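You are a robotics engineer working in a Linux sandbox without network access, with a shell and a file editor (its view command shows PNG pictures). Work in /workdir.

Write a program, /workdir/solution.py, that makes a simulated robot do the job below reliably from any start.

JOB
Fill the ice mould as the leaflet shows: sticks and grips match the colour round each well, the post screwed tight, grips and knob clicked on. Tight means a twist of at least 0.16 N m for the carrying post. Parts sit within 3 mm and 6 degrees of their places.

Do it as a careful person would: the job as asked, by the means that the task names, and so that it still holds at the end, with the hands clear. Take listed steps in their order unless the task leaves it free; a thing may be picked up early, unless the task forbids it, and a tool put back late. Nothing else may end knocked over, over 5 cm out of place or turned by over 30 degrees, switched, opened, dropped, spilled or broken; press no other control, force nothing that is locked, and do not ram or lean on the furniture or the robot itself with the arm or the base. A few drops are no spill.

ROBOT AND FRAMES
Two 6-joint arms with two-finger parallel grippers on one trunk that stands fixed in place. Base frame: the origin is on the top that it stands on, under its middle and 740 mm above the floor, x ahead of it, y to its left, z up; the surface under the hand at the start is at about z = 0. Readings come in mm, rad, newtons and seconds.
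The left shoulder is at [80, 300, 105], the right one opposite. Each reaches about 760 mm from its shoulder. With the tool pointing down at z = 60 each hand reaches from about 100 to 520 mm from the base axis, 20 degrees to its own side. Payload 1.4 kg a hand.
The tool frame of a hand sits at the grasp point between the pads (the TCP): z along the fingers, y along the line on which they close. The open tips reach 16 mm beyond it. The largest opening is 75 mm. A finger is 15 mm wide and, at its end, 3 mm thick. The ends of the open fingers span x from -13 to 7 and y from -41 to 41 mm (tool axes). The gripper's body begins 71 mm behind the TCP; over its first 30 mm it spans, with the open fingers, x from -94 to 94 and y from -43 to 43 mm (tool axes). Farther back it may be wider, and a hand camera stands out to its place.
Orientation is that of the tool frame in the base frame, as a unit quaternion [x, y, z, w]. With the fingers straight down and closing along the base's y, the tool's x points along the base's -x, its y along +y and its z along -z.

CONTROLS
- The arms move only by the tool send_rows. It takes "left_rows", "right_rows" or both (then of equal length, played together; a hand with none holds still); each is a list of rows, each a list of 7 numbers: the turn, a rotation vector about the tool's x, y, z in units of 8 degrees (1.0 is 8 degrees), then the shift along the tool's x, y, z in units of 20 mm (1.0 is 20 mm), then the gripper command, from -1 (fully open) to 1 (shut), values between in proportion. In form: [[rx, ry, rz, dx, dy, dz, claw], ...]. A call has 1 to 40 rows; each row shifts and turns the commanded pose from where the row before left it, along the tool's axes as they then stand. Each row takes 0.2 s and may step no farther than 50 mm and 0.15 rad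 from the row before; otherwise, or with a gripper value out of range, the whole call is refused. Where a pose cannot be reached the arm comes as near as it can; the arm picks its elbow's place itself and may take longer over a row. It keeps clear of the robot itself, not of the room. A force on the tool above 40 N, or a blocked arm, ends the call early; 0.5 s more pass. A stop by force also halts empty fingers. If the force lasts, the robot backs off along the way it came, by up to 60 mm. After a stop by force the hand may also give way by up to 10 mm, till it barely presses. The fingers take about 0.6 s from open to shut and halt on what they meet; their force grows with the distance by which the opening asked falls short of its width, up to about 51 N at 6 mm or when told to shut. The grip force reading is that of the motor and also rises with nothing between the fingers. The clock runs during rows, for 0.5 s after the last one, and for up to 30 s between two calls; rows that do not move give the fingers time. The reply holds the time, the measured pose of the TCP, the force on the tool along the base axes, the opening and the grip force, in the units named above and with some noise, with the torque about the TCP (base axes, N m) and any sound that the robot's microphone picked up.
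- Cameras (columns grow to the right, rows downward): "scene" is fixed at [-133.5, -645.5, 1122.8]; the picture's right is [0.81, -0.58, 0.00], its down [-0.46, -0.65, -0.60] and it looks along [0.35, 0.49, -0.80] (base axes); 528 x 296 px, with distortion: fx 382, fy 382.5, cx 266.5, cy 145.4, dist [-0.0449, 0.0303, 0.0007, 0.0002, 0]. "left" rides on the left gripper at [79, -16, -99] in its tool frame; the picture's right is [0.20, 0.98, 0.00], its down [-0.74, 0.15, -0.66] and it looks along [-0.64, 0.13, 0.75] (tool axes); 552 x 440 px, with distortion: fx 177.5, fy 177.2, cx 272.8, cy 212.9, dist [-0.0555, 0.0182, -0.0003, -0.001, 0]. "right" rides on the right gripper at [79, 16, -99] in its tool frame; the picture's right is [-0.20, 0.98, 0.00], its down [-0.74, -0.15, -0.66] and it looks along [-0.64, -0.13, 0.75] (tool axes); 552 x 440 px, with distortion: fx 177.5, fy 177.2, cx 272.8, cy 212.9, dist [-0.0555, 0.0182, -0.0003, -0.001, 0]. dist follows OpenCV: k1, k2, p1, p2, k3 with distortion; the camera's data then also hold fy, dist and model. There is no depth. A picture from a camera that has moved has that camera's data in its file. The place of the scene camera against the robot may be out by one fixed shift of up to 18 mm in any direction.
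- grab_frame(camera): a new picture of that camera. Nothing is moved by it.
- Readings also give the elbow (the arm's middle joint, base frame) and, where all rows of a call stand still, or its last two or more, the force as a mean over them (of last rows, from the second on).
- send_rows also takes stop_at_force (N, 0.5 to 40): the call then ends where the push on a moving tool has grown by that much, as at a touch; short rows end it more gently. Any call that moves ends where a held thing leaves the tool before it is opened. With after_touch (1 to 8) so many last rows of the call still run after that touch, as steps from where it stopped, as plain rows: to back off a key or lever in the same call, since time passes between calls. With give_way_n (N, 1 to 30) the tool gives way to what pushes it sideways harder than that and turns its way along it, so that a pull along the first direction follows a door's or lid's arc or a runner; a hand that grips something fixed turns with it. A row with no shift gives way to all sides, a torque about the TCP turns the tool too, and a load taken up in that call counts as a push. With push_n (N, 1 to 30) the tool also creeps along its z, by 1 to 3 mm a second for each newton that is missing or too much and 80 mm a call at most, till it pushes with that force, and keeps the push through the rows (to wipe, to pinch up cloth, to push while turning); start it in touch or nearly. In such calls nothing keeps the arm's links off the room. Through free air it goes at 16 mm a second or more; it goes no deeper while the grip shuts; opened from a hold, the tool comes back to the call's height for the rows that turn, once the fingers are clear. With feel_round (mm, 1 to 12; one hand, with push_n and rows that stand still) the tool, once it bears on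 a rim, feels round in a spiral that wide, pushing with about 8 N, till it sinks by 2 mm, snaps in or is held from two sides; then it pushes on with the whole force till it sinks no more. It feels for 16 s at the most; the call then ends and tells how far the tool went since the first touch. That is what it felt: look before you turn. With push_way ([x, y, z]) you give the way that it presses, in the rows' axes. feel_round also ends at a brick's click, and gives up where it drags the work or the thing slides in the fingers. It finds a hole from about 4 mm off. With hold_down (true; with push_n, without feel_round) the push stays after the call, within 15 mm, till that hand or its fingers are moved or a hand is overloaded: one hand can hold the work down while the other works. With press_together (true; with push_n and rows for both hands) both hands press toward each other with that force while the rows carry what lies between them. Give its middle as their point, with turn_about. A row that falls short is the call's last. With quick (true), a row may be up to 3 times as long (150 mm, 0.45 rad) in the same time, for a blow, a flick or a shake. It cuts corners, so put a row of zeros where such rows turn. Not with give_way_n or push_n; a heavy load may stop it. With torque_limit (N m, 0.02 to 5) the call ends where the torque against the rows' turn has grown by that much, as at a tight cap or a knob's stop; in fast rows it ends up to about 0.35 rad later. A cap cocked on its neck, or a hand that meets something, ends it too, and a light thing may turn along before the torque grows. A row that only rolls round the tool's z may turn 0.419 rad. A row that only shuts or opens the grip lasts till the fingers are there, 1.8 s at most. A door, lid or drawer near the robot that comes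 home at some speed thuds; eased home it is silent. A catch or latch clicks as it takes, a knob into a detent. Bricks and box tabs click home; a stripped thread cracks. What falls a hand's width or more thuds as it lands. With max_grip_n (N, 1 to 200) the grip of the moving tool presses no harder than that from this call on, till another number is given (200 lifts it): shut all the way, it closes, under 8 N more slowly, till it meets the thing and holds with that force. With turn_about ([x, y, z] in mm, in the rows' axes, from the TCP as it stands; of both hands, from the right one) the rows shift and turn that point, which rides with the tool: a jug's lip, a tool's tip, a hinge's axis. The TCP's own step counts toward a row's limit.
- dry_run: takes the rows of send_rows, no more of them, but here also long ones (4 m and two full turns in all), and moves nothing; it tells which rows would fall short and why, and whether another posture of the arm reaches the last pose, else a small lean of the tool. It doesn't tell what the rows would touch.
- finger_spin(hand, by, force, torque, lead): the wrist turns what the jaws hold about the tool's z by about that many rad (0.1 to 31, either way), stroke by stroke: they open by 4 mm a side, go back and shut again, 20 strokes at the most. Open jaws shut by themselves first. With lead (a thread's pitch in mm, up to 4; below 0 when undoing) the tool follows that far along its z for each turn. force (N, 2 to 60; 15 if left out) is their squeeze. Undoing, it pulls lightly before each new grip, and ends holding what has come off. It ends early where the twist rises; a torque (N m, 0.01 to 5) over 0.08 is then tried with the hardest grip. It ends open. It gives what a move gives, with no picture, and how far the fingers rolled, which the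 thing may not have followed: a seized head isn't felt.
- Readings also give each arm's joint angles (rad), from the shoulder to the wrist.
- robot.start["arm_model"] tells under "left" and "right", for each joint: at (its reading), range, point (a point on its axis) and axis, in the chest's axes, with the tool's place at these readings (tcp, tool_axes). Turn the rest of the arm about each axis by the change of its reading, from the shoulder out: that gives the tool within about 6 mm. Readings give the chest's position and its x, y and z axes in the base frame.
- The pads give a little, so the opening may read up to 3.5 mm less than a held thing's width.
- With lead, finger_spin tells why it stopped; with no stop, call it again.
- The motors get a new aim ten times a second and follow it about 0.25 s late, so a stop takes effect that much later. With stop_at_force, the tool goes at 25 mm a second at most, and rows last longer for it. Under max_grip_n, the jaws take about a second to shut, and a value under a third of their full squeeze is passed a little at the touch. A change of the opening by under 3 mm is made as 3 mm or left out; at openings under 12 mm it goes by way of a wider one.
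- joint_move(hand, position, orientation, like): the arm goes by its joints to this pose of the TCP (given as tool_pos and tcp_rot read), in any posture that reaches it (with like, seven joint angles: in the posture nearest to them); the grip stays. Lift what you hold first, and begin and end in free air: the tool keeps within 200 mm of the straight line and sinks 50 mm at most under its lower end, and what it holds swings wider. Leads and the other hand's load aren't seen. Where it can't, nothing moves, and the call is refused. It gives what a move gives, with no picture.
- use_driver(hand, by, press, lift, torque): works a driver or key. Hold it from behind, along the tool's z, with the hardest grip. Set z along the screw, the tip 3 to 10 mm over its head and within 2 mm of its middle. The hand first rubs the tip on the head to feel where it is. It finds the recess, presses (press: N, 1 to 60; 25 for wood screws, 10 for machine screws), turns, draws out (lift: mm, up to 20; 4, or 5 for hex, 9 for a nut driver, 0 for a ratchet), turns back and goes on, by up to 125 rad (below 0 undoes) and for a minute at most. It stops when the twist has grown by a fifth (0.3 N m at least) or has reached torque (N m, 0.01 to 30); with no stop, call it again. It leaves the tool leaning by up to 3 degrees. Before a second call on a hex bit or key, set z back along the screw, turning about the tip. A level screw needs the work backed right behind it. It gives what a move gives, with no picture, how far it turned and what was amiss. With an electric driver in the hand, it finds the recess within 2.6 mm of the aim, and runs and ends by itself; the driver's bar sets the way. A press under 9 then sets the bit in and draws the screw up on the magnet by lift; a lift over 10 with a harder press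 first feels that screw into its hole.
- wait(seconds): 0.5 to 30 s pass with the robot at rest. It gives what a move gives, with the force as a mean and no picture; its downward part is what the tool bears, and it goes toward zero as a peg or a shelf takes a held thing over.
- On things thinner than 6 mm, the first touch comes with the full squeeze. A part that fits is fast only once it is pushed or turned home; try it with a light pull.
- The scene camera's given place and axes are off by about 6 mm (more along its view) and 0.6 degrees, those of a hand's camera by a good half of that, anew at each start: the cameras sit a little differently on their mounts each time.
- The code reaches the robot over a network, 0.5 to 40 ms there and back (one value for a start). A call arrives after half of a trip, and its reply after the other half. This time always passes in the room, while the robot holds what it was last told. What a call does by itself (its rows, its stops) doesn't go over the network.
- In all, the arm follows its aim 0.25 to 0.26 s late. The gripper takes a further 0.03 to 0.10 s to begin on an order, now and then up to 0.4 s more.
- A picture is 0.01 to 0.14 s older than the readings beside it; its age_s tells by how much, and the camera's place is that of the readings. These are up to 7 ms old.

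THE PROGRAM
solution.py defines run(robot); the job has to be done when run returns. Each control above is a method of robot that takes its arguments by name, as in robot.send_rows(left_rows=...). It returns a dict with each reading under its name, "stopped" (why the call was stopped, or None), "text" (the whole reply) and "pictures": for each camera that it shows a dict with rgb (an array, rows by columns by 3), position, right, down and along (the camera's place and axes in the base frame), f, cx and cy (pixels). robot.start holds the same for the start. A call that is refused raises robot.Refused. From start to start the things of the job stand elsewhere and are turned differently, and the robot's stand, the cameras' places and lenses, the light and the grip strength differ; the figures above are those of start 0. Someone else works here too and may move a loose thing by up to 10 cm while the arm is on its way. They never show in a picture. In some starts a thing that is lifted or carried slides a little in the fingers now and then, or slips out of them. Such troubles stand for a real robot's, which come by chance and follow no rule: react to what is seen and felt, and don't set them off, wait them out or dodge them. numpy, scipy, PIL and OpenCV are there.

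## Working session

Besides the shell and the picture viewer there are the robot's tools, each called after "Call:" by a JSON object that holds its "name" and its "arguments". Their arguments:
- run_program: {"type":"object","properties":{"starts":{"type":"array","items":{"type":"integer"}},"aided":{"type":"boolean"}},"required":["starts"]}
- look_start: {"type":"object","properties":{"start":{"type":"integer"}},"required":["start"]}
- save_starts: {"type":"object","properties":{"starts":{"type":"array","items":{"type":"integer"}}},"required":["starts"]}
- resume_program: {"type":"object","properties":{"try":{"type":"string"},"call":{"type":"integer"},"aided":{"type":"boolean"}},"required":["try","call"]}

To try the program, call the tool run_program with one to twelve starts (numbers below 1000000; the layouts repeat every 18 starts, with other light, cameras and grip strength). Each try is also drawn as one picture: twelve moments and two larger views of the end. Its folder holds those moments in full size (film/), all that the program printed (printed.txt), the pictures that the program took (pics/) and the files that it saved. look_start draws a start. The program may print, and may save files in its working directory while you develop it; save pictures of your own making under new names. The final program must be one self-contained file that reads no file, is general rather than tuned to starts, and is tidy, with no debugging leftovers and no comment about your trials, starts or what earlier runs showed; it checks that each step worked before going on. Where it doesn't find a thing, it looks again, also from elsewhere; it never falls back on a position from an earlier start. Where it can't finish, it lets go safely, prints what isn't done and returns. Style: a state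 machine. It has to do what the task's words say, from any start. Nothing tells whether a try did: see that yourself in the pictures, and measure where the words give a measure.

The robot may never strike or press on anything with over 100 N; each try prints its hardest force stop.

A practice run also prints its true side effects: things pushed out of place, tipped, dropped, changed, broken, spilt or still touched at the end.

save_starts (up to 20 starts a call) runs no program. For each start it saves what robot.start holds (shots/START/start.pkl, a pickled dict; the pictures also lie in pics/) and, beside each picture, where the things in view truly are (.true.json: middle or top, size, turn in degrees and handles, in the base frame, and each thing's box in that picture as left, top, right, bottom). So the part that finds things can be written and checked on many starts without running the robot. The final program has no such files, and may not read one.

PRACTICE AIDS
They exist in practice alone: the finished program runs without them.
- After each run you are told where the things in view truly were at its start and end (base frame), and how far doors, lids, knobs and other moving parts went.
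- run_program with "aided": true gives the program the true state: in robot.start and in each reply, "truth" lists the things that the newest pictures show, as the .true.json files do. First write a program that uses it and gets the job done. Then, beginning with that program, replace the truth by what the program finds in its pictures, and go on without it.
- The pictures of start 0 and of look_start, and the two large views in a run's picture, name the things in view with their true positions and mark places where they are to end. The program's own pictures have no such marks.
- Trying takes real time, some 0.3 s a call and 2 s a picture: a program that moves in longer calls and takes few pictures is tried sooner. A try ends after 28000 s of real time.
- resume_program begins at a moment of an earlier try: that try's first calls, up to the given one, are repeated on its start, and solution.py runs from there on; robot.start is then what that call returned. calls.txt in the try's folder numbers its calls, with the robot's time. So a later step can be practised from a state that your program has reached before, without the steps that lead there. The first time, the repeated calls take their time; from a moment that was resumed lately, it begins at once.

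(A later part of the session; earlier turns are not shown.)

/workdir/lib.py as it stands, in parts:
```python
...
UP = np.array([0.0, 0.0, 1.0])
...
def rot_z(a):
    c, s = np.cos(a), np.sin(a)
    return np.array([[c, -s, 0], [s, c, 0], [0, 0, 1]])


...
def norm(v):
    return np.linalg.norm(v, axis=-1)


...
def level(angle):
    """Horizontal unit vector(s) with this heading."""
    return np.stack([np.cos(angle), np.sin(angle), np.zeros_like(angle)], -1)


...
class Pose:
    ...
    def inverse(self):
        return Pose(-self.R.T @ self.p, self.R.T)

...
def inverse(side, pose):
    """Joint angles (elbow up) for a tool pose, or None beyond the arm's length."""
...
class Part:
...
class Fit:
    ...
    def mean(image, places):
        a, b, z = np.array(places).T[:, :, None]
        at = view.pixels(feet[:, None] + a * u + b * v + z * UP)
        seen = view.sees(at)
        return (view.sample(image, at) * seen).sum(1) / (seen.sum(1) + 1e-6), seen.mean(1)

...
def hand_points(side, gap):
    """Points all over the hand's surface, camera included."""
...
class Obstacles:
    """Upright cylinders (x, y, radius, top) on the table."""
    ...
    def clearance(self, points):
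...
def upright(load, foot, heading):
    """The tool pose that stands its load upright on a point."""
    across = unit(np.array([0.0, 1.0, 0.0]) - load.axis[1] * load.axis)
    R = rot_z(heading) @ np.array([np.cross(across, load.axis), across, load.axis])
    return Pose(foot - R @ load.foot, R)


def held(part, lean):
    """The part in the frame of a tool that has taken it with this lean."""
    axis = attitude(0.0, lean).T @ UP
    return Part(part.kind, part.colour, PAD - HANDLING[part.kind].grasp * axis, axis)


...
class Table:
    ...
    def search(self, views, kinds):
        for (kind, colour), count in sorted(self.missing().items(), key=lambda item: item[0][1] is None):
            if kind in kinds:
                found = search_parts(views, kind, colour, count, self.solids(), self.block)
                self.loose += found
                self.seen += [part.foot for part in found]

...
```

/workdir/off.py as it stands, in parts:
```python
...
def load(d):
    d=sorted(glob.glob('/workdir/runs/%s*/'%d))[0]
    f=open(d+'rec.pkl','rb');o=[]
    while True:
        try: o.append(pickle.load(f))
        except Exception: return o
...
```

```bash
cd /workdir; cat mock.py off.py; python3 -c "
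import pickle
for r in pickle.load(open('runs/017_start1/dry.pkl','rb')): print(r[0],r[1],round(r[2],2),r[3][:260].replace('\n',' | '))
"
```

```text
"""kinematic mock: true layout, no vision"""
import sys,json,glob,pickle,time,numpy as np
src=open('/workdir/lib.py').read()+open('/workdir/src/t_task.py').read()
S={'__name__':'sol'};exec(compile(src,'solution.py','exec'),S);globals().update({k:v for k,v in S.items() if not k.startswith('__')})
np.set_printoptions(precision=2,suppress=True,linewidth=200)
def layout(s,shift=(0,0)):
    T={}
    for f in glob.glob(f'/workdir/shots/{s}/pics/*.true.json'):
        for t in json.load(open(f))['things']: T[(t['name'],tuple(t['centre']))]=t
    T=list(T.values());b=[t for t in T if 'block' in t['name']][0];B=Block(b['centre'][0]+shift[0],b['centre'][1]+shift[1],np.radians(b['yaw']+120))
    P=[]
    for t in T:
        n=t['name'].split()
        if n[1] in('stick','post','knob'): P.append(Part(n[1],{'cucumber':'green','carrot':'orange','beetroot':'purple'}.get(n[0]),[*t['centre'][:2],4]))
    st=[t for t in T if 'stick' in t['name']][0];R=rot_z(np.radians(st['yaw']+90))
    P+=[Part('tube',None,p.foot+R@[-135,0,0]) for p in P if p.kind=='stick']
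    po=[t for t in T if 'post' in t['name']][0];R=rot_z(np.radians(po['yaw']+90));kn=[p for p in P if p.kind=='knob'][0];d=unit(np.array([*po['centre'][:2],4])-kn.foot);e=np.cross(d,UP)
    g=[t for t in T if t['name']=='green grip'][0];g=np.array([*g['centre'][:2],4.])
    for (i,j),c in zip([(0,0),(0,1),(0,-1),(-1,0),(-1,1),(-1,-1)],['green','orange','purple','green','purple','orange']): P.append(Part('grip',c,g+60*i*e+75*j*d))
    return B,P
class Robot:
    class Refused(Exception): pass
    def __init__(s,n):
        s.start=pickle.load(open(f'/workdir/shots/{n}/start.pkl','rb'));s.t=0;s.calls=0;s.pics=0
        s.q={h:np.delete(np.array(s.start[h+'_joint angles']),2) for h in SIDE};s.cmd={};s.gap={h:75. for h in SIDE};s.tz=0;s.width=0;s.trace=[]
    def reply(s):
        r=dict(stopped=None,text='')
        for h in SIDE: r.update({h+'_joint angles':np.insert(s.q[h],2,0),h+'_tool_pos':forward(h,s.q[h]).p,h+'_finger_gap':s.gap[h],h+'_contact_force':[0,0,0],h+'_torque':[0,0,s.tz]})
        return r
    def send_rows(s,left_rows=None,right_rows=None,**kw):
        h='left' if left_rows else 'right';rows=left_rows or right_rows;assert len(rows)<=40
        for r in rows:
            assert norm(np.array(r[3:6]))*20<=50 and np.radians(8)*norm(np.array(r[:3]))<=.15,r
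            s.cmd[h]=s.cmd[h]@Pose(np.array(r[3:6])*20,rot(np.radians(8)*np.array(r[:3])));c=inverse(h,s.cmd[h])
            s.q[h]=np.clip(s.q[h],c-FRICTION,c+FRICTION);s.gap[h]=(1-r[6])*37.5 or s.width
        s.t+=.2*len(rows)+.5+(.5 if kw else 0);s.calls+=1
        return s.reply()
    def grab_frame(s,camera): s.pics+=1;return dict(pictures=s.start['pictures'])
def play(n,shift=(0,0),verbose=False):
    B,P=layout(n,shift);R=Robot(n);job=Job(R);log=[];cpu={}
    for h,a in job.arms.items(): R.cmd[h]=a.command
    vis=[]
    def rings(view,block,solids=(),*a):
        o=np.tile(level(np.arange(60)*np.pi/30),(6,1));pts=np.repeat(block.well(np.arange(6)),60,0)+RING_RADIUS*o
        if job.move.site and job.arm.load: vis.append((int(view.shows(pts,view.pixels(pts),solids,2.).sum()),job.move.site))
        return B.frame()
    S['fit_rings']=rings;S['find_block']=lambda *a:B.frame();S['fit_fingers']=lambda *a:None
    S['ring_colours']=lambda *a:np.tile(np.eye(3),(2,1));S['fit_load']=lambda v,t,l:l
    class F:
        def __init__(s,v,p,*a,**k): s.part,s.shown,s.agreed=Part(p.kind,p.colour,p.foot,p.axis),1,1
    S['Fit']=F
    def search(views,kind,colour,count,known,block):
        return [p for p in P if (p.kind,p.colour)==(kind,colour) and p not in known and sum(bool(steep(v,p.foot)) for v in views)>=1][:count]
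    S['search_parts']=search
    Arm.calibrate=lambda s,*a:(B,0.)
    def press(s,q,f): s.sounds='snap';R.t+=.2*len(f)+.7
    Arm.press=press
    turned=[0]
    def swing(s,load,foot,heading,free=True):
        if not free and heading<s.heading: turned[0]+=s.heading-heading
        R.tz=.4 if turned[0]>25 and not free else 0;_swing(s,load,foot,heading,free)
    Job.swing=swing
    state=State.START
    while state:
        t=time.process_time();t0=R.t
        if state==State.PICK: R.width=job.move.part.gripped_width()
        if state==State.SCREW: R.width=27
        try: new=getattr(job,state.name.lower())()
        except Trouble as e:
            print('   TROUBLE',state.name,e);job.troubles+=1;new=State.RECOVER if job.troubles<4 else State.FINISH
        c=cpu.setdefault(state.name,[0,0]);c[0]+=time.process_time()-t;c[1]+=R.t-t0
        if state==State.CHOOSE and new==State.PICK:
            m=job.move;log.append('%s%s%s:%d/%d'%(m.part.kind[:2],m.side[0].upper(),m.site.well if m.site else '>',m.merit,np.degrees(np.arccos(-m.grasp.R[2,2]))))
        state=new
    print(n,shift,'sim %.0f cpu %.0f calls %d pics %d'%(R.t,sum(c[0] for c in cpu.values()),R.calls,R.pics),'minvis',[(v,s.kind,s.well) for v,s in sorted(vis,key=lambda t:t[0])[:2]],'\n   ',' '.join(log))
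    if verbose: print({k:np.round(v,1).tolist() for k,v in cpu.items()})
_swing=Job.swing
if __name__=='__main__':
    for a in sys.argv[1:]:
        a=[int(x) for x in a.split(',')];play(a[0],tuple(a[1:]) or (0,0),len(sys.argv)==2)
from lib import *
import pickle,glob,sys,time
from show import show
np.set_printoptions(precision=2,suppress=True,linewidth=200)
def load(d):
    d=sorted(glob.glob('/workdir/runs/%s*/'%d))[0]
    f=open(d+'rec.pkl','rb');o=[]
    while True:
        try: o.append(pickle.load(f))
        except Exception: return o
class Fake:
    def __init__(s,start): s.start=start
    def grab_frame(s,camera): return s.pic
def draw(v,curves,sc=2,pose=None,box=None,col=(255,0,0)):
    im=cv2.resize(np.clip(v.rgb,0,255).astype(np.uint8),None,fx=sc,fy=sc,interpolation=cv2.INTER_CUBIC)
    for k,X in enumerate(curves):
        if len(X)==0: continue
        uv=v.pixels(X,pose) if X.shape[-1]==3 else X
        for u in uv:
            if abs(u).max()<2000: cv2.circle(im,tuple(np.round(((u+.5)*sc-.5)*8).astype(int)),7,[(255,0,0),(0,255,255),(255,255,0),(0,0,255)][k%4] if col is None else col,-1,cv2.LINE_AA,3)
    if box is not None:
        x,y,w,h=[int(b*sc) for b in box];im=np.pad(im,((h,h),(w,w),(0,0)))[y+h-h//2:y+2*h-h//2,x+w-w//2:x+2*w-w//2]
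    return im[::-1,::-1].copy()
def rings(b): return np.repeat(b.well(np.arange(6)),40,0)+RING_RADIUS*np.tile(level(np.arange(40)*np.pi/20),(6,1))
exec(open('/workdir/x_cal.py').read())
def tparts(truth,G=None):
    o=[]
    for t in truth:
        n=t['name'].split()
        if n[1] not in SHAPES: continue
        col={'cucumber':'green','carrot':'orange','beetroot':'purple'}.get(n[0],n[0] if n[1]=='grip' else None)
        p=Part(n[1],col,[*t['centre'][:2],t['foot_top_z'][0]]);o.append(p.moved(G) if G else p)
    return o
def shots(run):
    R=load(run);F=Fake(R[0][2]);A={h:Arm.__new__(Arm) for h in SIDE};o=[]
    for h in A: A[h].robot,A[h].side=F,h
    for i,(name,kw,r) in enumerate(R):
        if name=='note' and kw=='shot':
            a=A[r['arm']['side']];restore(a,r['arm']);F.pic=R[i-1][2];v=a.look();v.side=a.side;v.note=r;v.truth=F.pic.get('truth');v.tool=a.pose();v.mount=a.mount;o.append(v)
    return o,R
def align(v,R):
    b=Block(*v.note['block']);t=[t for n,k,r in R if n!='note' for t in r.get('truth') or [] if 'block' in t['name']][-1]
    tb=Block(*t['centre'][:2],b.turn+wrap(np.radians(t['yaw']+120)-b.turn,np.pi/3));return b.frame()@tb.frame().inverse()

def out(ims,cols=3): show(ims,'/workdir/view/a.png',cols,flip=False)
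def inhand_truth(V,b,load,tb):
    """true in-hand foot from truth lists, for shots V"""
    o=[]
    for v in V:
        f=fit_rings(v,b,[load.moved(v.tool)],shift=4,tilt=.01,reaches=(7,4,2.5,2))
        if f is None: continue
        G=v.pose@f[0].inverse();v.G=G
        t=[t for t in v.truth if 'block' in t['name']][0];tb=Block(*t['centre'][:2],b.turn+wrap(np.radians(t['yaw']+120)-b.turn,np.pi/3))
        H=G@b.frame()@tb.frame().inverse()
        L=[H(np.array(t['centre'])) for t in v.truth if load.kind in t['name']]
        c=min(L,key=lambda c:norm(c-v.tool.p));o.append(v.tool.inverse()(c))
    return np.array(o)
-0.2 4 -1.6 left hand would fall short: row 2 (row 2: the arm would meet the robot's body; short by 58.0 mm and 0.0 rad; no clear posture reaches the last pose from here)
-0.2 4 -1.4 left hand would fall short: row 2 (row 2: the arm would meet the robot's body; short by 56.0 mm and 0.0 rad; no clear posture reaches the last pose from here)
-0.2 4 -1.2 left hand would fall short: row 2 (row 2: the arm would meet the robot's body; short by 49.0 mm and 0.0 rad; no clear posture reaches the last pose from here)
-0.2 4 -1.0 left hand would fall short: row 2 (row 2: the arm would meet the robot's body; short by 37.0 mm and 0.0 rad; no clear posture reaches the last pose from here)
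-0.2 4 -0.8 left hand would fall short: row 2 (row 2: the arm would meet the robot's body; short by 42.0 mm and 0.0 rad; no clear posture reaches the last pose from here)
-0.2 4 -0.6 left hand would fall short: row 2 (row 2: the arm would meet the robot's body; short by 55.0 mm and 0.0 rad; no clear posture reaches the last pose from here; it does with the tool turned by [-0.017, 0.524, 0.07] rad about the base axes)
-0.2 4 -0.4 left hand would fall short: row 2 (row 2: the arm would meet the robot's body; short by 58.0 mm and 0.0 rad; no clear posture reaches the last pose from here)
-0.2 4 -0.2 left hand would fall short: row 2 (row 2: the arm would meet the robot's body; short by 61.0 mm and 0.0 rad; no clear posture reaches the last pose from here)
-0.2 4 -0.0 left hand would fall short: row 2 (row 2: the arm would meet the robot's body; short by 55.0 mm and 0.0 rad; no clear posture reaches the last pose from here; it does with the tool turned by [0.419, 0.314, -0.07] rad about the base axes)
-0.2 4 0.2 left hand would fall short: row 2 (row 2: the arm would meet the robot's body; short by 39.0 mm and 0.0 rad; no clear posture reaches the last pose from here; it does with the tool turned by [0.175, 0.192, -0.035] rad about the base axes)
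-0.2 4 0.4 left hand would fall short: row 2 (row 2: the arm would meet the robot's body; short by 11.0 mm and 0.0 rad; no clear posture reaches the last pose from here; it does with the tool turned by [-0.07, 0.262, 0.0] rad about the base axes)
-0.2 4 0.6 left hand would fall short: row 2 (row 2: the arm would meet the robot's body; short by 7.0 mm and 0.0 rad; no clear posture reaches the last pose from here; it does with the tool turned by [0.087, 0.244, -0.035] rad about the base axes)
-0.2 4 0.8 left hand would fall short: row 2 (row 2: the arm would meet the robot's body; short by 19.0 mm and 0.0 rad; no clear posture reaches the last pose from here)
-0.2 4 1.0 left hand would fall short: row 2 (row 2: the arm would meet the robot's body; short by 36.0 mm and 0.0 rad; no clear posture reaches the last pose from here)
-0.2 4 1.2 left hand would fall short: row 2 (row 2: the arm would meet the robot's body; short by 49.0 mm and 0.0 rad; no clear posture reaches the last pose from here)
-0.2 4 1.4 left hand would fall short: row 2 (row 2: the arm would meet the robot's body; short by 56.0 mm and 0.0 rad; no clear posture reaches the last pose from here)
-0.2 4 1.6 left hand would fall short: row 2 (row 2: the arm would meet the robot's body; short by 61.0 mm and 0.0 rad; no clear posture reaches the last pose from here)
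-0.2 44 -1.6 left hand would fall short: row 2 (row 2: the arm would meet the robot's body; short by 47.0 mm and 0.0 rad; no clear posture reaches the last pose from here)
-0.2 44 -1.4 left hand would fall short: row 2 (row 2: the arm would meet the robot's body; short by 44.0 mm and 0.0 rad; no clear posture reaches the last pose from here)
-0.2 44 -1.2 left hand would fall short: row 2 (row 2: the arm would meet the robot's body; short by 40.0 mm and 0.0 rad; no clear posture reaches the last pose from here)
-0.2 44 -1.0 left hand would fall short: row 2 (row 2: the arm would meet the robot's body; short by 34.0 mm and 0.0 rad; no clear posture reaches the last pose from here)
-0.2 44 -0.8 left hand would fall short: row 2 (row 2: the arm would meet the robot's body; short by 28.0 mm and 0.0 rad; no clear posture reaches the last pose from here)
-0.2 44 -0.6 left hand would fall short: row 2 (row 2: the arm would meet the robot's body; short by 21.0 mm and 0.0 rad; no clear posture reaches the last pose from here)
-0.2 44 -0.4 left hand would fall short: row 2 (row 2: the arm would meet the robot's body; short by 28.0 mm and 0.0 rad; no clear posture reaches the last pose from here; it does with the tool turned by [-0.436, 0.262, 0.105] rad about the base axes)
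-0.2 44 -0.2 left hand would fall short: row 2 (row 2: the arm would meet the robot's body; short by 35.0 mm and 0.0 rad; no clear posture reaches the last pose from here; it does with the tool turned by [-0.489, 0.175, 0.105] rad about the base axes)
-0.2 44 -0.0 left hand would fall short: row 2 (row 2: the arm would meet the robot's body; short by 27.0 mm and 0.0 rad; no clear posture reaches the last pose from here; it does with the tool turned by [0.209, 0.157, -0.035] rad about the base axes)
-0.2 44 0.2 left hand would fall short: row 2 (row 2: the arm would meet the robot's body; short by 3.0 mm and 0.0 rad; no clear posture reaches the last pose from here; it does with the tool turned by [-0.017, 0.262, 0.0] rad about the base axes)
-0.2 44 0.4 left hand would fall short: row 2 (row 2: the arm would meet the robot's body; short by 8.0 mm and 0.0 rad; no clear posture reaches the last pose from here; it does with the tool turned by [0.244, 0.07, -0.052] rad about the base axes)
-0.2 44 0.6 left hand would fall short: row 2 (row 2: the arm would meet the robot's body; short by 18.0 mm and 0.0 rad; no clear posture reaches the last pose from here)
-0.2 44 0.8 left hand would fall short: row 2 (row 2: the arm would meet the robot's body; short by 28.0 mm and 0.0 rad; no clear posture reaches the last pose from here)
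-0.2 44 1.0 left hand would fall short: row 2 (row 2: the arm would meet the robot's body; short by 36.0 mm and 0.0 rad; no clear posture reaches the last pose from here)
-0.2 44 1.2 left hand would fall short: row 2 (row 2: the arm would meet the robot's body; short by 42.0 mm and 0.0 rad; no clear posture reaches the last pose from here)
-0.2 44 1.4 left hand would fall short: row 2 (row 2: the arm would meet the robot's body; short by 44.0 mm and 0.0 rad; no clear posture reaches the last pose from here)
-0.2 44 1.6 left hand would fall short: row 2 (row 2: the arm would meet the robot's body; short by 47.0 mm and 0.0 rad; no clear posture reaches the last pose from here)
0.0 4 -1.6 left hand would fall short: row 2 (row 2: the arm would meet the robot's body; short by 61.0 mm and 0.0 rad; no clear posture reaches the last pose from here)
0.0 4 -1.4 left hand would fall short: row 2 (row 2: the arm would meet the robot's body; short by 61.0 mm and 0.0 rad; no clear posture reaches the last pose from here)
< truncated lines 174-189 >
... clear posture reaches the last pose from here)
0.0 44 -1.4 left hand would fall short: row 2 (row 2: the arm would meet the robot's body; short by 47.0 mm and 0.0 rad; no clear posture reaches the last pose from here)
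0.0 44 -1.2 left hand would fall short: row 2 (row 2: the arm would meet the robot's body; short by 46.0 mm and 0.0 rad; no clear posture reaches the last pose from here)
0.0 44 -1.0 left hand would fall short: row 2 (row 2: the arm would meet the robot's body; short by 42.0 mm and 0.0 rad; no clear posture reaches the last pose from here)
0.0 44 -0.8 left hand would fall short: row 2 (row 2: the arm would meet the robot's body; short by 33.0 mm and 0.0 rad; no clear posture reaches the last pose from here)
0.0 44 -0.6 left hand would fall short: row 2 (row 2: the arm would meet the robot's body; short by 24.0 mm and 0.0 rad; no clear posture reaches the last pose from here)
0.0 44 -0.4 left hand would fall short: row 2 (row 2: the arm would meet the robot's body; short by 43.0 mm and 0.0 rad; no clear posture reaches the last pose from here)
0.0 44 -0.2 left hand would fall short: row 2 (row 2: the arm would meet the robot's body; short by 50.0 mm and 0.0 rad; no clear posture reaches the last pose from here; it does with the tool turned by [0.489, -0.175, 0.0] rad about the base axes)
0.0 44 -0.0 left hand would fall short: row 2 (row 2: the arm would meet the robot's body; short by 44.0 mm and 0.0 rad; no clear posture reaches the last pose from here; it does with the tool turned by [0.209, 0.157, 0.0] rad about the base axes)
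0.0 44 0.2 left hand would fall short: row 2 (row 2: the arm would meet the robot's body; short by 12.0 mm and 0.0 rad; no clear posture reaches the last pose from here; it does with the tool turned by [0.175, 0.192, 0.0] rad about the base axes)
0.0 44 0.4 left hand would fall short: row 2 (row 2: the arm would meet the robot's body; short by 10.0 mm and 0.0 rad; no clear posture reaches the last pose from here)
0.0 44 0.6 left hand would fall short: row 2 (row 2: the arm would meet the robot's body; short by 23.0 mm and 0.0 rad; no clear posture reaches the last pose from here)
0.0 44 0.8 left hand would fall short: row 2 (row 2: the arm would meet the robot's body; short by 31.0 mm and 0.0 rad; no clear posture reaches the last pose from here)
0.0 44 1.0 left hand would fall short: row 2 (row 2: the arm would meet the robot's body; short by 40.0 mm and 0.0 rad; no clear posture reaches the last pose from here)
0.0 44 1.2 left hand would fall short: row 2 (row 2: the arm would meet the robot's body; short by 46.0 mm and 0.0 rad; no clear posture reaches the last pose from here)
0.0 44 1.4 left hand would fall short: row 2 (row 2: the arm would meet the robot's body; short by 49.0 mm and 0.0 rad; no clear posture reaches the last pose from here)
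0.0 44 1.6 left hand would fall short: row 2 (row 2: the arm would meet the robot's body; short by 49.0 mm and 0.0 rad; no clear posture reaches the last pose from here)
0.2 4 -1.6 left hand would fall short: row 2 (row 2: the arm would meet the robot's body; short by 63.0 mm and 0.0 rad; no clear posture reaches the last pose from here)
0.2 4 -1.4 left hand would fall short: row 2 (row 2: the arm would meet the robot's body; short by 64.0 mm and 0.0 rad; no clear posture reaches the last pose from here)
0.2 4 -1.2 left hand would fall short: row 2 (row 2: the arm would meet the robot's body; short by 65.0 mm and 0.0 rad; no clear posture reaches the last pose from here)
0.2 4 -1.0 left hand would fall short: row 2 (row 2: the arm would meet the robot's body; short by 62.0 mm and 0.0 rad; no clear posture reaches the last pose from here)
0.2 4 -0.8 left hand would fall short: row 2 (row 2: the arm would meet the robot's body; short by 52.0 mm and 0.0 rad; no clear posture reaches the last pose from here)
0.2 4 -0.6 left hand would fall short: row 2 (row 2: the arm would meet the robot's body; short by 77.0 mm and 0.0 rad; no clear posture reaches the last pose from here)
0.2 4 -0.4 left hand would fall short: row 2 (row 2: the arm would meet the robot's body; short by 105.0 mm and 0.0 rad; no clear posture reaches the last pose from here)
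0.2 4 -0.2 left hand would fall short: row 2 (row 2: the arm would meet the robot's body; short by 113.0 mm and 0.0 rad; no clear posture reaches the last pose from here)
0.2 4 -0.0 left hand would fall short: row 2 (row 2: the arm would meet the robot's body; short by 111.0 mm and 0.0 rad; no clear posture reaches the last pose from here; it does with the tool turned by [0.419, 0.314, 0.07] rad about the base axes)
0.2 4 0.2 left hand would fall short: row 2 (row 2: the arm would meet the robot's body; short by 85.0 mm and 0.0 rad; no clear posture reaches the last pose from here; it does with the tool turned by [0.349, 0.384, 0.07] rad about the base axes)
0.2 4 0.4 left hand would fall short: row 2 (row 2: the arm would meet the robot's body; short by 29.0 mm and 0.0 rad; no clear posture reaches the last pose from here)
0.2 4 0.6 left hand would fall short: row 2 (row 2: the arm would meet the robot's body; short by 36.0 mm and 0.0 rad; no clear posture reaches the last pose from here)
0.2 4 0.8 left hand would fall short: row 2 (row 2: the arm would meet the robot's body; short by 49.0 mm and 0.0 rad; no clear posture reaches the last pose from here)
0.2 4 1.0 left hand would fall short: row 2 (row 2: the arm would meet the robot's body; short by 60.0 mm and 0.0 rad; no clear posture reaches the last pose from here)
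0.2 4 1.2 left hand would fall short: row 2 (row 2: the arm would meet the robot's body; short by 64.0 mm and 0.0 rad; no clear posture reaches the last pose from here)
0.2 4 1.4 left hand would fall short: row 2 (row 2: the arm would meet the robot's body; short by 65.0 mm and 0.0 rad; no clear posture reaches the last pose from here)
0.2 4 1.6 left hand would fall short: row 2 (row 2: the arm would meet the robot's body; short by 62.0 mm and 0.0 rad; no clear posture reaches the last pose from here)
0.2 44 -1.6 left hand would fall short: row 2 (row 2: the arm would meet the robot's body; short by 50.0 mm and 0.0 rad; no clear posture reaches the last pose from here)
0.2 44 -1.4 left hand would fall short: row 2 (row 2: the arm would meet the robot's body; short by 51.0 mm and 0.0 rad; no clear posture reaches the last pose from here)
0.2 44 -1.2 left hand would fall short: row 2 (row 2: the arm would meet the robot's body; short by 52.0 mm and 0.0 rad; no clear posture reaches the last pose from here)
0.2 44 -1.0 left hand would fall short: row 2 (row 2: the arm would meet the robot's body; short by 48.0 mm and 0.0 rad; no clear posture reaches the last pose from here)
0.2 44 -0.8 left hand would fall short: row 2 (row 2: the arm would meet the robot's body; short by 40.0 mm and 0.0 rad; no clear posture reaches the last pose from here)
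0.2 44 -0.6 left hand would fall short: row 2 (row 2: the arm would meet the robot's body; short by 49.0 mm and 0.0 rad; no clear posture reaches the last pose from here)
0.2 44 -0.4 left hand would fall short: row 2 (row 2: the arm would meet the robot's body; short by 76.0 mm and 0.0 rad; no clear posture reaches the last pose from here)
0.2 44 -0.2 left hand would fall short: row 2 (row 2: the arm would meet the robot's body; short by 89.0 mm and 0.0 rad; no clear posture reaches the last pose from here)
0.2 44 -0.0 left hand would fall short: row 2 (row 2: the arm would meet the robot's body; short by 81.0 mm and 0.0 rad; no clear posture reaches the last pose from here; it does with the tool turned by [0.209, 0.157, 0.035] rad about the base axes)
0.2 44 0.2 left hand would fall short: row 2 (row 2: the arm would meet the robot's body; short by 40.0 mm and 0.0 rad; no clear posture reaches the last pose from here; it does with the tool turned by [0.175, 0.192, 0.035] rad about the base axes)
0.2 44 0.4 left hand would fall short: row 2 (row 2: the arm would meet the robot's body; short by 17.0 mm and 0.0 rad; no clear posture reaches the last pose from here)
0.2 44 0.6 left hand would fall short: row 2 (row 2: the arm would meet the robot's body; short by 27.0 mm and 0.0 rad; no clear posture reaches the last pose from here)
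0.2 44 0.8 left hand would fall short: row 2 (row 2: the arm would meet the robot's body; short by 37.0 mm and 0.0 rad; no clear posture reaches the last pose from here)
0.2 44 1.0 left hand would fall short: row 2 (row 2: the arm would meet the robot's body; short by 46.0 mm and 0.0 rad; no clear posture reaches the last pose from here)
0.2 44 1.2 left hand would fall short: row 2 (row 2: the arm would meet the robot's body; short by 52.0 mm and 0.0 rad; no clear posture reaches the last pose from here)
0.2 44 1.4 left hand would fall short: row 2 (row 2: the arm would meet the robot's body; short by 52.0 mm and 0.0 rad; no clear posture reaches the last pose from here)
0.2 44 1.6 left hand would fall short: row 2 (row 2: the arm would meet the robot's body; short by 49.0 mm and 0.0 rad; no clear posture reaches the last pose from here)
0.45 4 -1.6 left hand would fall short: row 2 (row 2: the arm would meet the robot's body; short by 60.0 mm and 0.0 rad; no clear posture reaches the last pose from here)
0.45 4 -1.4 left hand would fall short: row 2 (row 2: the arm would meet the robot's body; short by 65.0 mm and 0.0 rad; no clear posture reaches the last pose from here)
0.45 4 -1.2 left hand would fall short: row 2 (row 2: the arm would meet the robot's body; short by 71.0 mm and 0.0 rad; no clear posture reaches the last pose from here)
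0.45 4 -1.0 left hand would fall short: row 2 (row 2: the arm would meet the robot's body; short by 73.0 mm and 0.0 rad; no clear posture reaches the last pose from here)
0.45 4 -0.8 left hand would fall short: row 2 (row 2: the arm would meet the robot's body; short by 67.0 mm and 0.0 rad; no clear posture reaches the last pose from here)
0.45 4 -0.6 left hand would fall short: row 2 (row 2: the arm would meet the robot's body; short by 95.0 mm and 0.0 rad; no clear posture reaches the last pose from here)
0.45 4 -0.4 left hand would fall short: row 2 (row 2: the arm would meet the robot's body; short by 134.0 mm and 0.0 rad; no clear posture reaches the last pose from here)
0.45 4 -0.2 left hand would fall short: row 2 (row 2: the arm would meet the robot's body; short by 144.0 mm and 0.0 rad; no clear posture reaches the last pose from here)
0.45 4 -0.0 left hand would fall short: row 2 (row 2: the arm would meet the robot's body; short by 144.0 mm and 0.0 rad; no clear posture reaches the last pose from here)
0.45 4 0.2 left hand would fall short: row 2 (row 2: the arm would meet the robot's body; short by 120.0 mm and 0.0 rad; no clear posture reaches the last pose from here)
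0.45 4 0.4 left hand would fall short: row 2 (row 2: the arm would meet the robot's body; short by 76.0 mm and 0.0 rad; no clear posture reaches the last pose from here)
0.45 4 0.6 left hand would fall short: row 2 (row 2: the arm would meet the robot's body; short by 55.0 mm and 0.0 rad; no clear posture reaches the last pose from here)
0.45 4 0.8 left hand would fall short: row 2 (row 2: the arm would meet the robot's body; short by 67.0 mm and 0.0 rad; no clear posture reaches the last pose from here)
0.45 4 1.0 left hand would fall short: row 2 (row 2: the arm would meet the robot's body; short by 71.0 mm and 0.0 rad; no clear posture reaches the last pose from here)
0.45 4 1.2 left hand would fall short: row 2 (row 2: the arm would meet the robot's body; short by 70.0 mm and 0.0 rad; no clear posture reaches the last pose from here)
0.45 4 1.4 left hand would fall short: row 2 (row 2: the arm would meet the robot's body; short by 65.0 mm and 0.0 rad; no clear posture reaches the last pose from here)
0.45 4 1.6 left hand would fall short: row 2 (row 2: the arm would meet the robot's body; short by 59.0 mm and 0.0 rad; no clear posture reaches the last pose from here)
0.45 44 -1.6 left hand would fall short: row 2 (row 2: the arm would meet the robot's body; short by 48.0 mm and 0.0 rad; no clear posture reaches the last pose from here)
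0.45 44 -1.4 left hand would fall short: row 2 (row 2: the arm would meet the robot's body; short by 53.0 mm and 0.0 rad; no clear posture reaches the last pose from here)
0.45 44 -1.2 left hand would fall short: row 2 (row 2: the arm would meet the robot's body; short by 58.0 mm and 0.0 rad; no clear posture reaches the last pose from here)
0.45 44 -1.0 left hand would fall short: row 2 (row 2: the arm would meet the robot's body; short by 56.0 mm and 0.0 rad; no clear posture reaches the last pose from here)
0.45 44 -0.8 left hand would fall short: row 2 (row 2: the arm would meet the robot's body; short by 49.0 mm and 0.0 rad; no clear posture reaches the last pose from here)
0.45 44 -0.6 left hand would fall short: row 2 (row 2: the arm would meet the robot's body; short by 58.0 mm and 0.0 rad; no clear posture reaches the last pose from here)
0.45 44 -0.4 left hand would fall short: row 2 (row 2: the arm would meet the robot's body; short by 112.0 mm and 0.0 rad; no clear posture reaches the last pose from here)
0.45 44 -0.2 left hand would fall short: row 2 (row 2: the arm would meet the robot's body; short by 125.0 mm and 0.0 rad; no clear posture reaches the last pose from here)
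0.45 44 -0.0 left hand would fall short: row 2 (row 2: the arm would meet the robot's body; short by 125.0 mm and 0.0 rad; no clear posture reaches the last pose from here)
0.45 44 0.2 left hand would fall short: row 2 (row 2: the arm would meet the robot's body; short by 88.0 mm and 0.0 rad; no clear posture reaches the last pose from here)
0.45 44 0.4 left hand would fall short: row 2 (row 2: the arm would meet the robot's body; short by 22.0 mm and 0.0 rad; no clear posture reaches the last pose from here)
0.45 44 0.6 left hand would fall short: row 2 (row 2: the arm would meet the robot's body; short by 33.0 mm and 0.0 rad; no clear posture reaches the last pose from here)
0.45 44 0.8 left hand would fall short: row 2 (row 2: the arm would meet the robot's body; short by 44.0 mm and 0.0 rad; no clear posture reaches the last pose from here)
0.45 44 1.0 left hand would fall short: row 2 (row 2: the arm would meet the robot's body; short by 55.0 mm and 0.0 rad; no clear posture reaches the last pose from here)
0.45 44 1.2 left hand would fall short: row 2 (row 2: the arm would meet the robot's body; short by 56.0 mm and 0.0 rad; no clear posture reaches the last pose from here)
0.45 44 1.4 left hand would fall short: row 2 (row 2: the arm would meet the robot's body; short by 53.0 mm and 0.0 rad; no clear posture reaches the last pose from here)
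0.45 44 1.6 left hand would fall short: row 2 (row 2: the arm would meet the robot's body; short by 48.0 mm and 0.0 rad; no clear posture reaches the last pose from here)
```

```bash
cd /workdir; cat e13.py; cat > k1.py <<'E'
from lib import *
import pickle,re
np.set_printoptions(precision=1,suppress=True,linewidth=200)
D=pickle.load(open('runs/017_start1/dry.pkl','rb'))
T={}
for lean,z,turn,text in D:
    m=re.search(r'short by ([\d.]+) mm',text);T.setdefault((lean,z),[]).append((70+float(m.group(1))) if m else 0)
print('turn   ',np.arange(-1.6,1.7,.2))
for k,v in T.items(): print(k,np.array(v).astype(int))
print({re.search(r'row 2: ([^;]*)',d[3]).group(1) if 'row 2:' in d[3] else d[3] for d in D})
E
python3 k1.py
```

```text
def run(robot):
    import pickle
    a=Arm(robot,'left');o=[]
    for lean in (-.2,0.,.2,.45):
      for z in (4,44):
        for turn in np.arange(-1.6,1.61,.2):
          foot=a.foot+70*level(-.15)+z*UP;L=held(Part('tube',None,foot),lean)
          pose=a.command;rows=[]
          for r in (260,70):
            T=upright(L,a.foot+r*level(-.15)+z*UP,-.15+turn)
            st=pose.inverse()@T;pose=T;rows.append([*(np.degrees(rotvec(st.R))/8).tolist(),*(st.p/20).tolist(),1-2*48/75])
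          t=robot.dry_run(left_rows=rows)['text'];o.append((lean,z,turn,t))
    pickle.dump(o,open('dry.pkl','wb'))
turn    [-1.6 -1.4 -1.2 -1.  -0.8 -0.6 -0.4 -0.2 -0.   0.2  0.4  0.6  0.8  1.   1.2  1.4  1.6]
(-0.2, 4) [128 126 119 107 112 125 128 131 125 109  81  77  89 106 119 126 131]
(-0.2, 44) [117 114 110 104  98  91  98 105  97  73  78  88  98 106 112 114 117]
(0.0, 4) [131 131 129 121 112 141 155 159 155 128  90  93 104 119 128 132 132]
(0.0, 44) [118 117 116 112 103  94 113 120 114  82  80  93 101 110 116 119 119]
(0.2, 4) [133 134 135 132 122 147 175 183 181 155  99 106 119 130 134 135 132]
(0.2, 44) [120 121 122 118 110 119 146 159 151 110  87  97 107 116 122 122 119]
(0.45, 4) [130 135 141 143 137 165 204 214 214 190 146 125 137 141 140 135 129]
(0.45, 44) [118 123 128 126 119 128 182 195 195 158  92 103 114 125 126 123 118]
{"the arm would meet the robot's body"}
```

```bash
cd /workdir; cat > k2.py <<'E'
from lib import *
import pickle,re
np.set_printoptions(precision=0,suppress=True,linewidth=200)
D=pickle.load(open('runs/017_start1/dry.pkl','rb'))
foot=np.array([60,300,0.]);H=hand_points('left',48)
def pose(lean,z,turn,r): return upright(held(Part('tube',None,foot),lean),foot+r*level(-.15)+z*UP,-.15+turn)
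L=[(l,z,t,70+float(re.search(r'short by ([\d.]+) mm',x).group(1))) for l,z,t,x in D]
# largest empty radius per height band over all limit poses
P=np.vstack([pose(*a)(H)-foot for a in L]);r=norm(P[:,:2])
for z0 in range(0,260,15):
    m=(P[:,2]>=z0)&(P[:,2]<z0+15)
    if m.any(): i=np.flatnonzero(m)[r[m].argmin()];print(z0,r[m].min().round(),P[i], 'min x in |y|<60', P[m&(abs(P[:,1])<60),0].min())
from scipy.optimize import brentq
def rmin(ob,l,z,t):
    f=lambda r:ob.clearance(pose(l,z,t,r)(H)+[0,0,0])-1.5 if True else 0
    rs=np.arange(260,60,-2.)
    for r in rs:
        if f(r)<0: return r
    return 60
for cyl in ([[60,300,65,220]],[[60,300,85,95],[60,300,60,220]]):
    ob=Obstacles(cyl);E=np.array([rmin(ob,*a[:3])-a[3] for a in L]).reshape(8,17);print(cyl);print(E)
for a in L[34:68]: print(np.round(a,1),np.round(inverse('left',pose(*a)),2).tolist(),pose(*a).p-foot)
E
python3 k2.py
```

```text
30 57.0 [56.  8. 36.] min x in |y|<60 56.47545412667212
45 59.0 [58. 12. 50.] min x in |y|<60 58.088447638780806
60 62.0 [60. 16. 65.] min x in |y|<60 59.488794038016934
75 63.0 [62. 12. 76.] min x in |y|<60 45.853307147680226
90 56.0 [ 39. -40. 101.] min x in |y|<60 18.568141973414114
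105 56.0 [ 12. -55. 107.] min x in |y|<60 11.529240376803287
120 41.0 [ 15. -38. 133.] min x in |y|<60 -44.82509244864954
135 35.0 [ 20. -29. 147.] min x in |y|<60 -52.2090517277596
150 30.0 [ 22. -21. 163.] min x in |y|<60 -54.07127233702107
165 22.0 [ 21.  -8. 176.] min x in |y|<60 -37.96686789373841
180 11.0 [  8.  -8. 189.] min x in |y|<60 -37.12739285432308
195 7.0 [  6.   4. 200.] min x in |y|<60 -30.8799259867597
210 11.0 [ 11.   1. 219.] min x in |y|<60 -25.32190959418105
225 16.0 [ 16.   1. 229.] min x in |y|<60 -5.605659910351562
240 26.0 [ 21. -14. 253.] min x in |y|<60 21.49953037962196
255 29.0 [ 29.  -0. 258.] min x in |y|<60 13.295563647542778
[[60, 300, 65, 220]]
[[-14. -16. -15.  15.  24.  23.  24.  23.  25.  33.  47.  33.   5. -10. -15. -16. -17.]
 [ -3.  -4.  -6.  18.  38.  57.  54.  49.  53.  69.  50.  22.  -4. -10.  -8.  -4.  -3.]
 [-17. -17. -17.  -9.  30.  21.  21.  21.  21.  36.  54.  25.  -4. -11. -16. -18. -18.]
 [ -4.  -3.  -4.   0.  39.  68.  63.  60.  62.  82.  64.  25.  -1.  -2.  -4.  -5.  -5.]
 [-19. -18. -17. -12.  18.  25.  19.  17.  17.  29.  57.   8.  -1. -10. -16. -19. -18.]
 [ -6.  -5.  -4.   2.  30.  53.  48.  41.  47.  74.  69.  17.  11.   4.  -4.  -6.  -5.]
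 [-16. -21. -19. -15.  -1.  15.   4.   6.   4.  12.  20.  13.  -1. -13. -18. -21. -15.]
 [ -4.  -9.  -6.   2.  17.  52.  26.  25.  23.  44.  74.  35.  22.   3.  -4.  -9.  -4.]]
[[60, 300, 85, 95], [60, 300, 60, 220]]
[[  2.   2.   5.  11.  18.  17.  20.  19.  19.  27.  41.  29.  21.  12.   5.   2.  -1.]
 [ -3.   0.   4.  12.  32.  51.  50.  45.  47.  63.  44.  18.  12.   6.   2.   0.  -3.]
 [ -3.  -1.   1.   5.  24.  15.  15.  15.  15.  32.  46.  17.  16.   7.   2.  -2.  -4.]
 [ -4.  -1.   0.   2.  33.  62.  57.  54.  56.  78.  56.  17.   9.   4.   0.  -3.  -5.]
 [ -7.  -2.  -1.   0.   6.  19.  13.  13.  11.  23.  49.  16.   9.   2.   0.  -3.  -6.]
 [ -6.  -5.  -4.  -2.  18.  47.  42.  37.  41.  68.  61.  13.   7.   0.  -4.  -6.  -5.]
 [ -6.  -1.  -1.   1.  23.  33.  18.  16.  14.  26.  42.  17.   5.   3.   0.  -1.  -5.]
 [ -4.  -5. -10.  -4.  11.  44.  20.  19.  17.  38.  66.  29.  16.  -3.  -8.  -5.  -4.]]
[  0.   4.  -2. 131.] [0.47, -0.52, 2.51, 1.16, 1.57, -1.28] [130. -19.  50.]
[  0.   4.  -1. 131.] [0.45, -0.48, 2.49, 1.14, 1.57, -1.1] [130. -19.  50.]
[  0.   4.  -1. 129.] [0.42, -0.46, 2.47, 1.13, 1.57, -0.93] [127. -18.  50.]
[  0.   4.  -1. 121.] [0.4, -0.47, 2.48, 1.13, 1.57, -0.75] [119. -17.  50.]
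[  0.   4.  -1. 112.] [0.36, -0.48, 2.49, 1.14, 1.57, -0.59] [110. -16.  50.]
[  0.   4.  -1. 141.] [0.29, -0.33, 2.4, 1.07, 1.57, -0.46] [139. -20.  50.]
[  0.   4.  -0. 155.] [0.24, -0.26, 2.35, 1.05, 1.57, -0.31] [152. -23.  50.]
[  0.   4.  -0. 159.] [0.19, -0.23, 2.33, 1.04, 1.57, -0.16] [156. -23.  50.]
[  0.   4.  -0. 155.] [0.15, -0.25, 2.34, 1.05, 1.57, -0.0] [152. -23.  50.]
[  0.   4.   0. 128.] [0.1, -0.37, 2.42, 1.09, 1.57, 0.15] [126. -19.  50.]
[ 0.  4.  0. 90.] [0.02, -0.55, 2.52, 1.17, 1.57, 0.27] [ 88. -14.  50.]
[ 0.  4.  1. 93.] [-0.04, -0.55, 2.52, 1.17, 1.57, 0.41] [ 91. -14.  50.]
[  0.   4.   1. 104.] [-0.08, -0.52, 2.5, 1.16, 1.57, 0.57] [102. -16.  50.]
[  0.   4.   1. 119.] [-0.1, -0.47, 2.48, 1.13, 1.57, 0.75] [117. -19.  50.]
[  0.   4.   1. 128.] [-0.12, -0.46, 2.48, 1.13, 1.57, 0.93] [126. -20.  50.]
[  0.   4.   1. 132.] [-0.15, -0.48, 2.49, 1.14, 1.57, 1.1] [130. -21.  50.]
[  0.   4.   2. 132.] [-0.17, -0.52, 2.5, 1.16, 1.57, 1.28] [130. -21.  50.]
[  0.  44.  -2. 118.] [0.5, -0.59, 2.38, 1.36, 1.57, -1.25] [117. -17.  90.]
[  0.  44.  -1. 117.] [0.48, -0.56, 2.37, 1.34, 1.57, -1.07] [116. -16.  90.]
[  0.  44.  -1. 116.] [0.45, -0.54, 2.35, 1.32, 1.57, -0.9] [114. -16.  90.]
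[  0.  44.  -1. 112.] [0.41, -0.52, 2.35, 1.32, 1.57, -0.74] [110. -16.  90.]
[  0.  44.  -1. 103.] [0.38, -0.54, 2.36, 1.33, 1.57, -0.57] [101. -15.  90.]
[ 0. 44. -1. 94.] [0.34, -0.56, 2.37, 1.34, 1.57, -0.41] [ 92. -13.  90.]
[  0.  44.  -0. 113.] [0.26, -0.47, 2.32, 1.29, 1.57, -0.29] [111. -16.  90.]
[  0.  44.  -0. 120.] [0.2, -0.43, 2.3, 1.27, 1.57, -0.15] [118. -18.  90.]
[  0.  44.  -0. 114.] [0.15, -0.45, 2.31, 1.28, 1.57, -0.0] [112. -17.  90.]
[ 0. 44.  0. 82.] [0.08, -0.59, 2.38, 1.36, 1.57, 0.13] [ 80. -12.  90.]
[ 0. 44.  0. 80.] [0.01, -0.61, 2.39, 1.37, 1.57, 0.26] [ 78. -12.  90.]
[ 0. 44.  1. 93.] [-0.04, -0.57, 2.37, 1.34, 1.57, 0.41] [ 91. -14.  90.]
[  0.  44.   1. 101.] [-0.08, -0.55, 2.36, 1.33, 1.57, 0.57] [ 99. -16.  90.]
[  0.  44.   1. 110.] [-0.12, -0.53, 2.35, 1.32, 1.57, 0.73] [108. -17.  90.]
[  0.  44.   1. 116.] [-0.15, -0.54, 2.35, 1.32, 1.57, 0.9] [114. -18.  90.]
[  0.  44.   1. 119.] [-0.17, -0.55, 2.36, 1.33, 1.57, 1.08] [117. -19.  90.]
[  0.  44.   2. 119.] [-0.2, -0.59, 2.38, 1.35, 1.57, 1.25] [118. -19.  90.]
```

```bash
cd /workdir; cat > k3.py <<'E'
from lib import *
import pickle,re,itertools
np.set_printoptions(precision=0,suppress=True,linewidth=200)
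D=pickle.load(open('runs/017_start1/dry.pkl','rb'))
foot=np.array([60,300,0.]);H=hand_points('left',48)
def pose(lean,z,turn,r): return upright(held(Part('tube',None,foot),lean),foot+r*level(-.15)+z*UP,-.15+turn)
L=[(l,z,t,70+float(re.search(r'short by ([\d.]+) mm',x).group(1))) for l,z,t,x in D]
P=np.array([(pose(*a)(H)-foot)@rot_z(-.15) for a in L])  # radial frame
def err(R,T,cx=0):
    # extra radial shift so that all points with z<T are outside radius R
    Q=P-(rot_z(.15)@[cx,0,0])
    need=np.where((Q[...,2]<T)&(abs(Q[...,1])<R),np.sqrt(np.maximum(R*R-Q[...,1]**2,0))-Q[...,0],-200)
    return need.max(1)
C={(R,T):err(R,T) for R in range(30,100,3) for T in range(60,200,5)}
res=[]
K=list(C)
for a in K:
    for b in K:
        if b[0]<a[0] and b[1]>a[1]:
            e=np.maximum(C[a],C[b]);res.append((np.mean(np.where(e<0,-6*e,e)),a,b))
res.sort()
for r in res[:3]:
    print(r);print(np.maximum(C[r[1]],C[r[2]]).reshape(8,17))
E
python3 k3.py
```

```text
(np.float64(11.141106647861022), (84, 115), (45, 185))
[[  4.   3.   5.   9.   1.   0.   4.   3.   3.  10.  19.  28.  19.  10.   5.   3.   1.]
 [  2.   4.   6.   8.  10.  14.   2. -10.  -7.  22.  22.  17.  10.   6.   4.   4.   2.]
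 [  1.   2.   2.   5.   7.  -4.  -1.   0.  -1.  13.  24.  17.  15.   7.   3.   1.   0.]
 [  0.   3.   3.   5.   9.  17.  21.  21.  21.  33.  20.  14.  11.   7.   3.   1.  -1.]
 [ -1.  -0.   1.   4.   9.  -2.  -4.  -3.  -5.   4.  16.  18.  12.   6.   2.  -1.   0.]
 [ -3.  -1.  -1.   3.   8.  26.  25.  21.  25.  49.  28.  16.  11.   5.  -1.  -2.  -2.]
 [  2.  -1.  -1.   1.  28.  39.  24.  24.  23.  32.  46.  23.   9.   3.   0.  -1.   3.]
 [ -0.   1.  -0.   3.   8.  -1.   2.   4.   1.  16.  25.  20.  13.   4.   2.   1.  -0.]]
(np.float64(11.405152445828431), (84, 115), (48, 185))
[[  4.   3.   5.   9.   4.   4.   7.   6.   6.  13.  24.  28.  19.  10.   5.   3.   1.]
 [  2.   4.   6.   8.  10.  14.   2. -10.  -7.  22.  22.  17.  10.   6.   4.   4.   2.]
 [  1.   2.   2.   5.   7.  -0.   2.   3.   2.  17.  29.  17.  15.   7.   3.   1.   0.]
 [  0.   3.   3.   5.   9.  23.  24.  24.  24.  38.  20.  14.  11.   7.   3.   1.  -1.]
 [ -1.  -0.   1.   4.   9.   3.  -1.  -0.  -2.   8.  27.  18.  12.   6.   2.  -1.   0.]
 [ -3.  -1.  -1.   3.   8.  31.  28.  24.  28.  53.  39.  16.  11.   5.  -1.  -2.  -2.]
 [  2.  -1.  -1.   1.  28.  39.  24.  24.  23.  32.  46.  23.   9.   3.   0.  -1.   3.]
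 [ -0.   1.  -0.   3.   8.  17.   6.   7.   4.  21.  27.  20.  13.   4.   2.   1.  -0.]]
(np.float64(11.609505709174984), (84, 120), (45, 185))
[[  4.   3.   5.   9.   1.   0.   4.   3.   3.  10.  19.  28.  19.  10.   5.   3.   1.]
 [  5.   7.   8.  10.  10.  14.   2. -10.  -7.  22.  22.  17.  10.   8.   6.   7.   5.]
 [  1.   2.   2.   5.   7.  -4.  -1.   0.  -1.  13.  24.  17.  15.   7.   3.   1.   0.]
 [  3.   6.   6.   7.  11.  17.  21.  21.  21.  33.  20.  15.  13.   9.   6.   4.   2.]
 [ -1.  -0.   1.   4.  11.  -2.  -4.  -3.  -5.   4.  21.  22.  14.   6.   2.  -1.   0.]
 [ -0.   3.   3.   6.  11.  26.  25.  21.  25.  49.  28.  18.  14.   8.   3.   2.   1.]
 [  2.  -1.  -1.   1.  28.  39.  24.  24.  23.  32.  46.  23.   9.   3.   0.  -1.   3.]
 [  1.   4.   3.   7.  13.  -1.   2.   4.   1.  16.  28.  24.  18.   8.   5.   4.   1.]]
```

```bash
cd /workdir; cat > k4.py <<'E'
from lib import *
import pickle,re,itertools
np.set_printoptions(precision=0,suppress=True,linewidth=200)
D=pickle.load(open('runs/017_start1/dry.pkl','rb'))
foot=np.array([60,300,0.])
def pose(lean,z,turn,r): return upright(held(Part('tube',None,foot),lean),foot+r*level(-.15)+z*UP,-.15+turn)
L=[(l,z,t,70+float(re.search(r'short by ([\d.]+) mm',x).group(1))) for l,z,t,x in D]
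PO=[pose(*a) for a in L];Rm=np.array([p.R for p in PO]);pm=np.array([p.p-foot for p in PO])
def model(x,parts=False):
    top,cx=x[0],x[1];o=[]
    for k in range((len(x)-2)//4):
        c=x[2+4*k:6+4*k]
        for s in ((1,) if k==0 else (1,-1)):
            Q=Rm@(c[:3]*[1,s,1])+pm-[cx,0,0]
            o.append(np.hypot(norm(Q[:,:2]),np.maximum(Q[:,2]-top,0))-c[3])
    return np.array(o) if parts else np.min(o,0)
rg=np.random.default_rng(0);best=[]
for n in (2,3):
  for i in range(40):
    x=np.r_[rg.uniform(60,160),0,93,-18,-110,80,np.concatenate([[rg.uniform(-60,10),rg.uniform(0,60),rg.uniform(-100,0),70] for _ in range(n-1)])]
    x0=x.copy();f=least_squares(lambda x:np.r_[model(x),(x-x0)*.02],x,loss='soft_l1',f_scale=2);best.append((f.cost,f.x))
  best.sort(key=lambda b:b[0]);print(best[0]);print(model(best[0][1]).reshape(8,17));print(model(best[0][1],True).argmin(0).reshape(8,17))
E
OMP_NUM_THREADS=1 python3 k4.py
```

```text
(np.float64(773.9253560410356), array([ 88.,   6.,  92., -19., -75.,  72.,  -4.,  42., -40.,  84.]))
[[ -4.  -1.  -1.  -4.   7.   4.   0.   1.   1.   0.  -2. -13. -12.  -6.  -2.  -1.  -1.]
 [ -4.  -2.   1.   3.   6.   9.  22.  25.  26.   8.   5.   5.   5.   4.   2.  -2.  -4.]
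 [ -1.   1.   3.   1.  -1.  -1.  -2.  -3.  -2.  -9.  -6. -10.  -8.  -1.   1.   1.  -0.]
 [ -3.  -2.   1.   3.   3.   3.   9.   8.   9.   7.  -1.   1.   0.   1.   1.  -0.  -2.]
 [  1.   1.   4.   4.  -0.  -9.  -3.  -2.  -0.  -8.  -9.  -8.  -3.   2.   2.   2.   0.]
 [ -1.  -1.   1.   1.   0.   2.  -2.  -0.  -1.  -2.  -5.  -4.  -3.  -1.   1.   0.  -1.]
 [  1.   1.   5.   7.   5.  -0.  13.  14.  18.  10.   3.  -1.   5.   5.   4.   1.   0.]
 [ -2.  -2.   1.  -0.  -3. -11.  -1.   1.   5.  -8. -13. -11.  -8.  -1.  -1.  -1.  -1.]]
[[2 2 2 2 0 0 0 0 0 0 1 1 1 1 1 1 1]
 [2 2 2 2 2 2 2 0 0 1 1 1 1 1 1 1 1]
 [2 2 2 2 0 0 0 0 0 0 0 1 1 1 1 1 1]
 [2 2 2 2 2 2 0 0 0 1 1 1 1 1 1 1 1]
 [2 2 2 2 0 0 0 0 0 0 0 1 1 1 1 1 1]
 [2 2 2 2 2 0 0 0 0 0 1 1 1 1 1 1 1]
 [2 2 2 2 2 0 0 0 0 0 0 1 1 1 1 1 1]
 [2 2 2 2 2 0 0 0 0 0 1 1 1 1 1 1 1]]
(np.float64(543.0609609759332), array([ 99.,   5.,  91., -19., -82.,  70.,  -1.,  41., -10.,  73.,   0.,  59., -55.,  70.]))
[[ -5.  -1.   1.   1.   5.   4.   0.   2.   2.   0.  -0. -10.  -8.  -0.   1.  -2.  -3.]
 [ -2.  -2.  -2.  -1.   1.   2.  17.  23.  24.   2.  -1.  -1.  -0.  -0.  -0.  -3.  -2.]
 [ -3.  -2.   2.   3.  -2.  -1.  -2.  -2.  -1.  -8.  -6.  -0.  -1.   1.   0.  -1.  -2.]
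 [ -1.  -1.   2.   3.   1.   1.   7.   6.   7.   6.  -4.  -0.  -1.   1.   1.   1.   1.]
 [  1.  -1.   1.   3.   0.  -8.  -2.  -2.   1.  -6.  -8.  -1.  -1.   1.  -1.  -0.   0.]
 [  2.   1.   3.   4.   4.   0.  -3.  -2.  -2.  -3.  -1.  -1.   1.   2.   3.   2.   1.]
 [  3.  -1.   0.   3.   2.   1.  13.  14.  18.  11.   5.   0.   2.   1.  -0.  -0.   3.]
 [  0.  -0.  -1.  -2.  -2. -11.  -3.  -1.   3.  -9.  -2.  -5.  -6.  -3.  -2.  -0.   1.]]
[[4 4 4 2 0 0 0 0 0 0 0 1 1 1 3 3 3]
 [2 2 2 2 2 2 2 0 0 1 1 1 1 1 1 1 1]
 [4 4 4 4 0 0 0 0 0 0 0 1 3 3 3 3 3]
 [2 2 2 2 2 2 0 0 0 1 1 1 1 1 1 1 1]
 [4 4 4 4 0 0 0 0 0 0 0 3 3 3 3 3 3]
 [2 4 4 4 2 0 0 0 0 0 1 1 1 3 3 3 1]
 [4 4 4 4 4 0 0 0 0 0 0 3 3 3 3 3 3]
 [2 4 4 4 4 0 0 0 0 0 1 3 3 3 3 3 1]]
```

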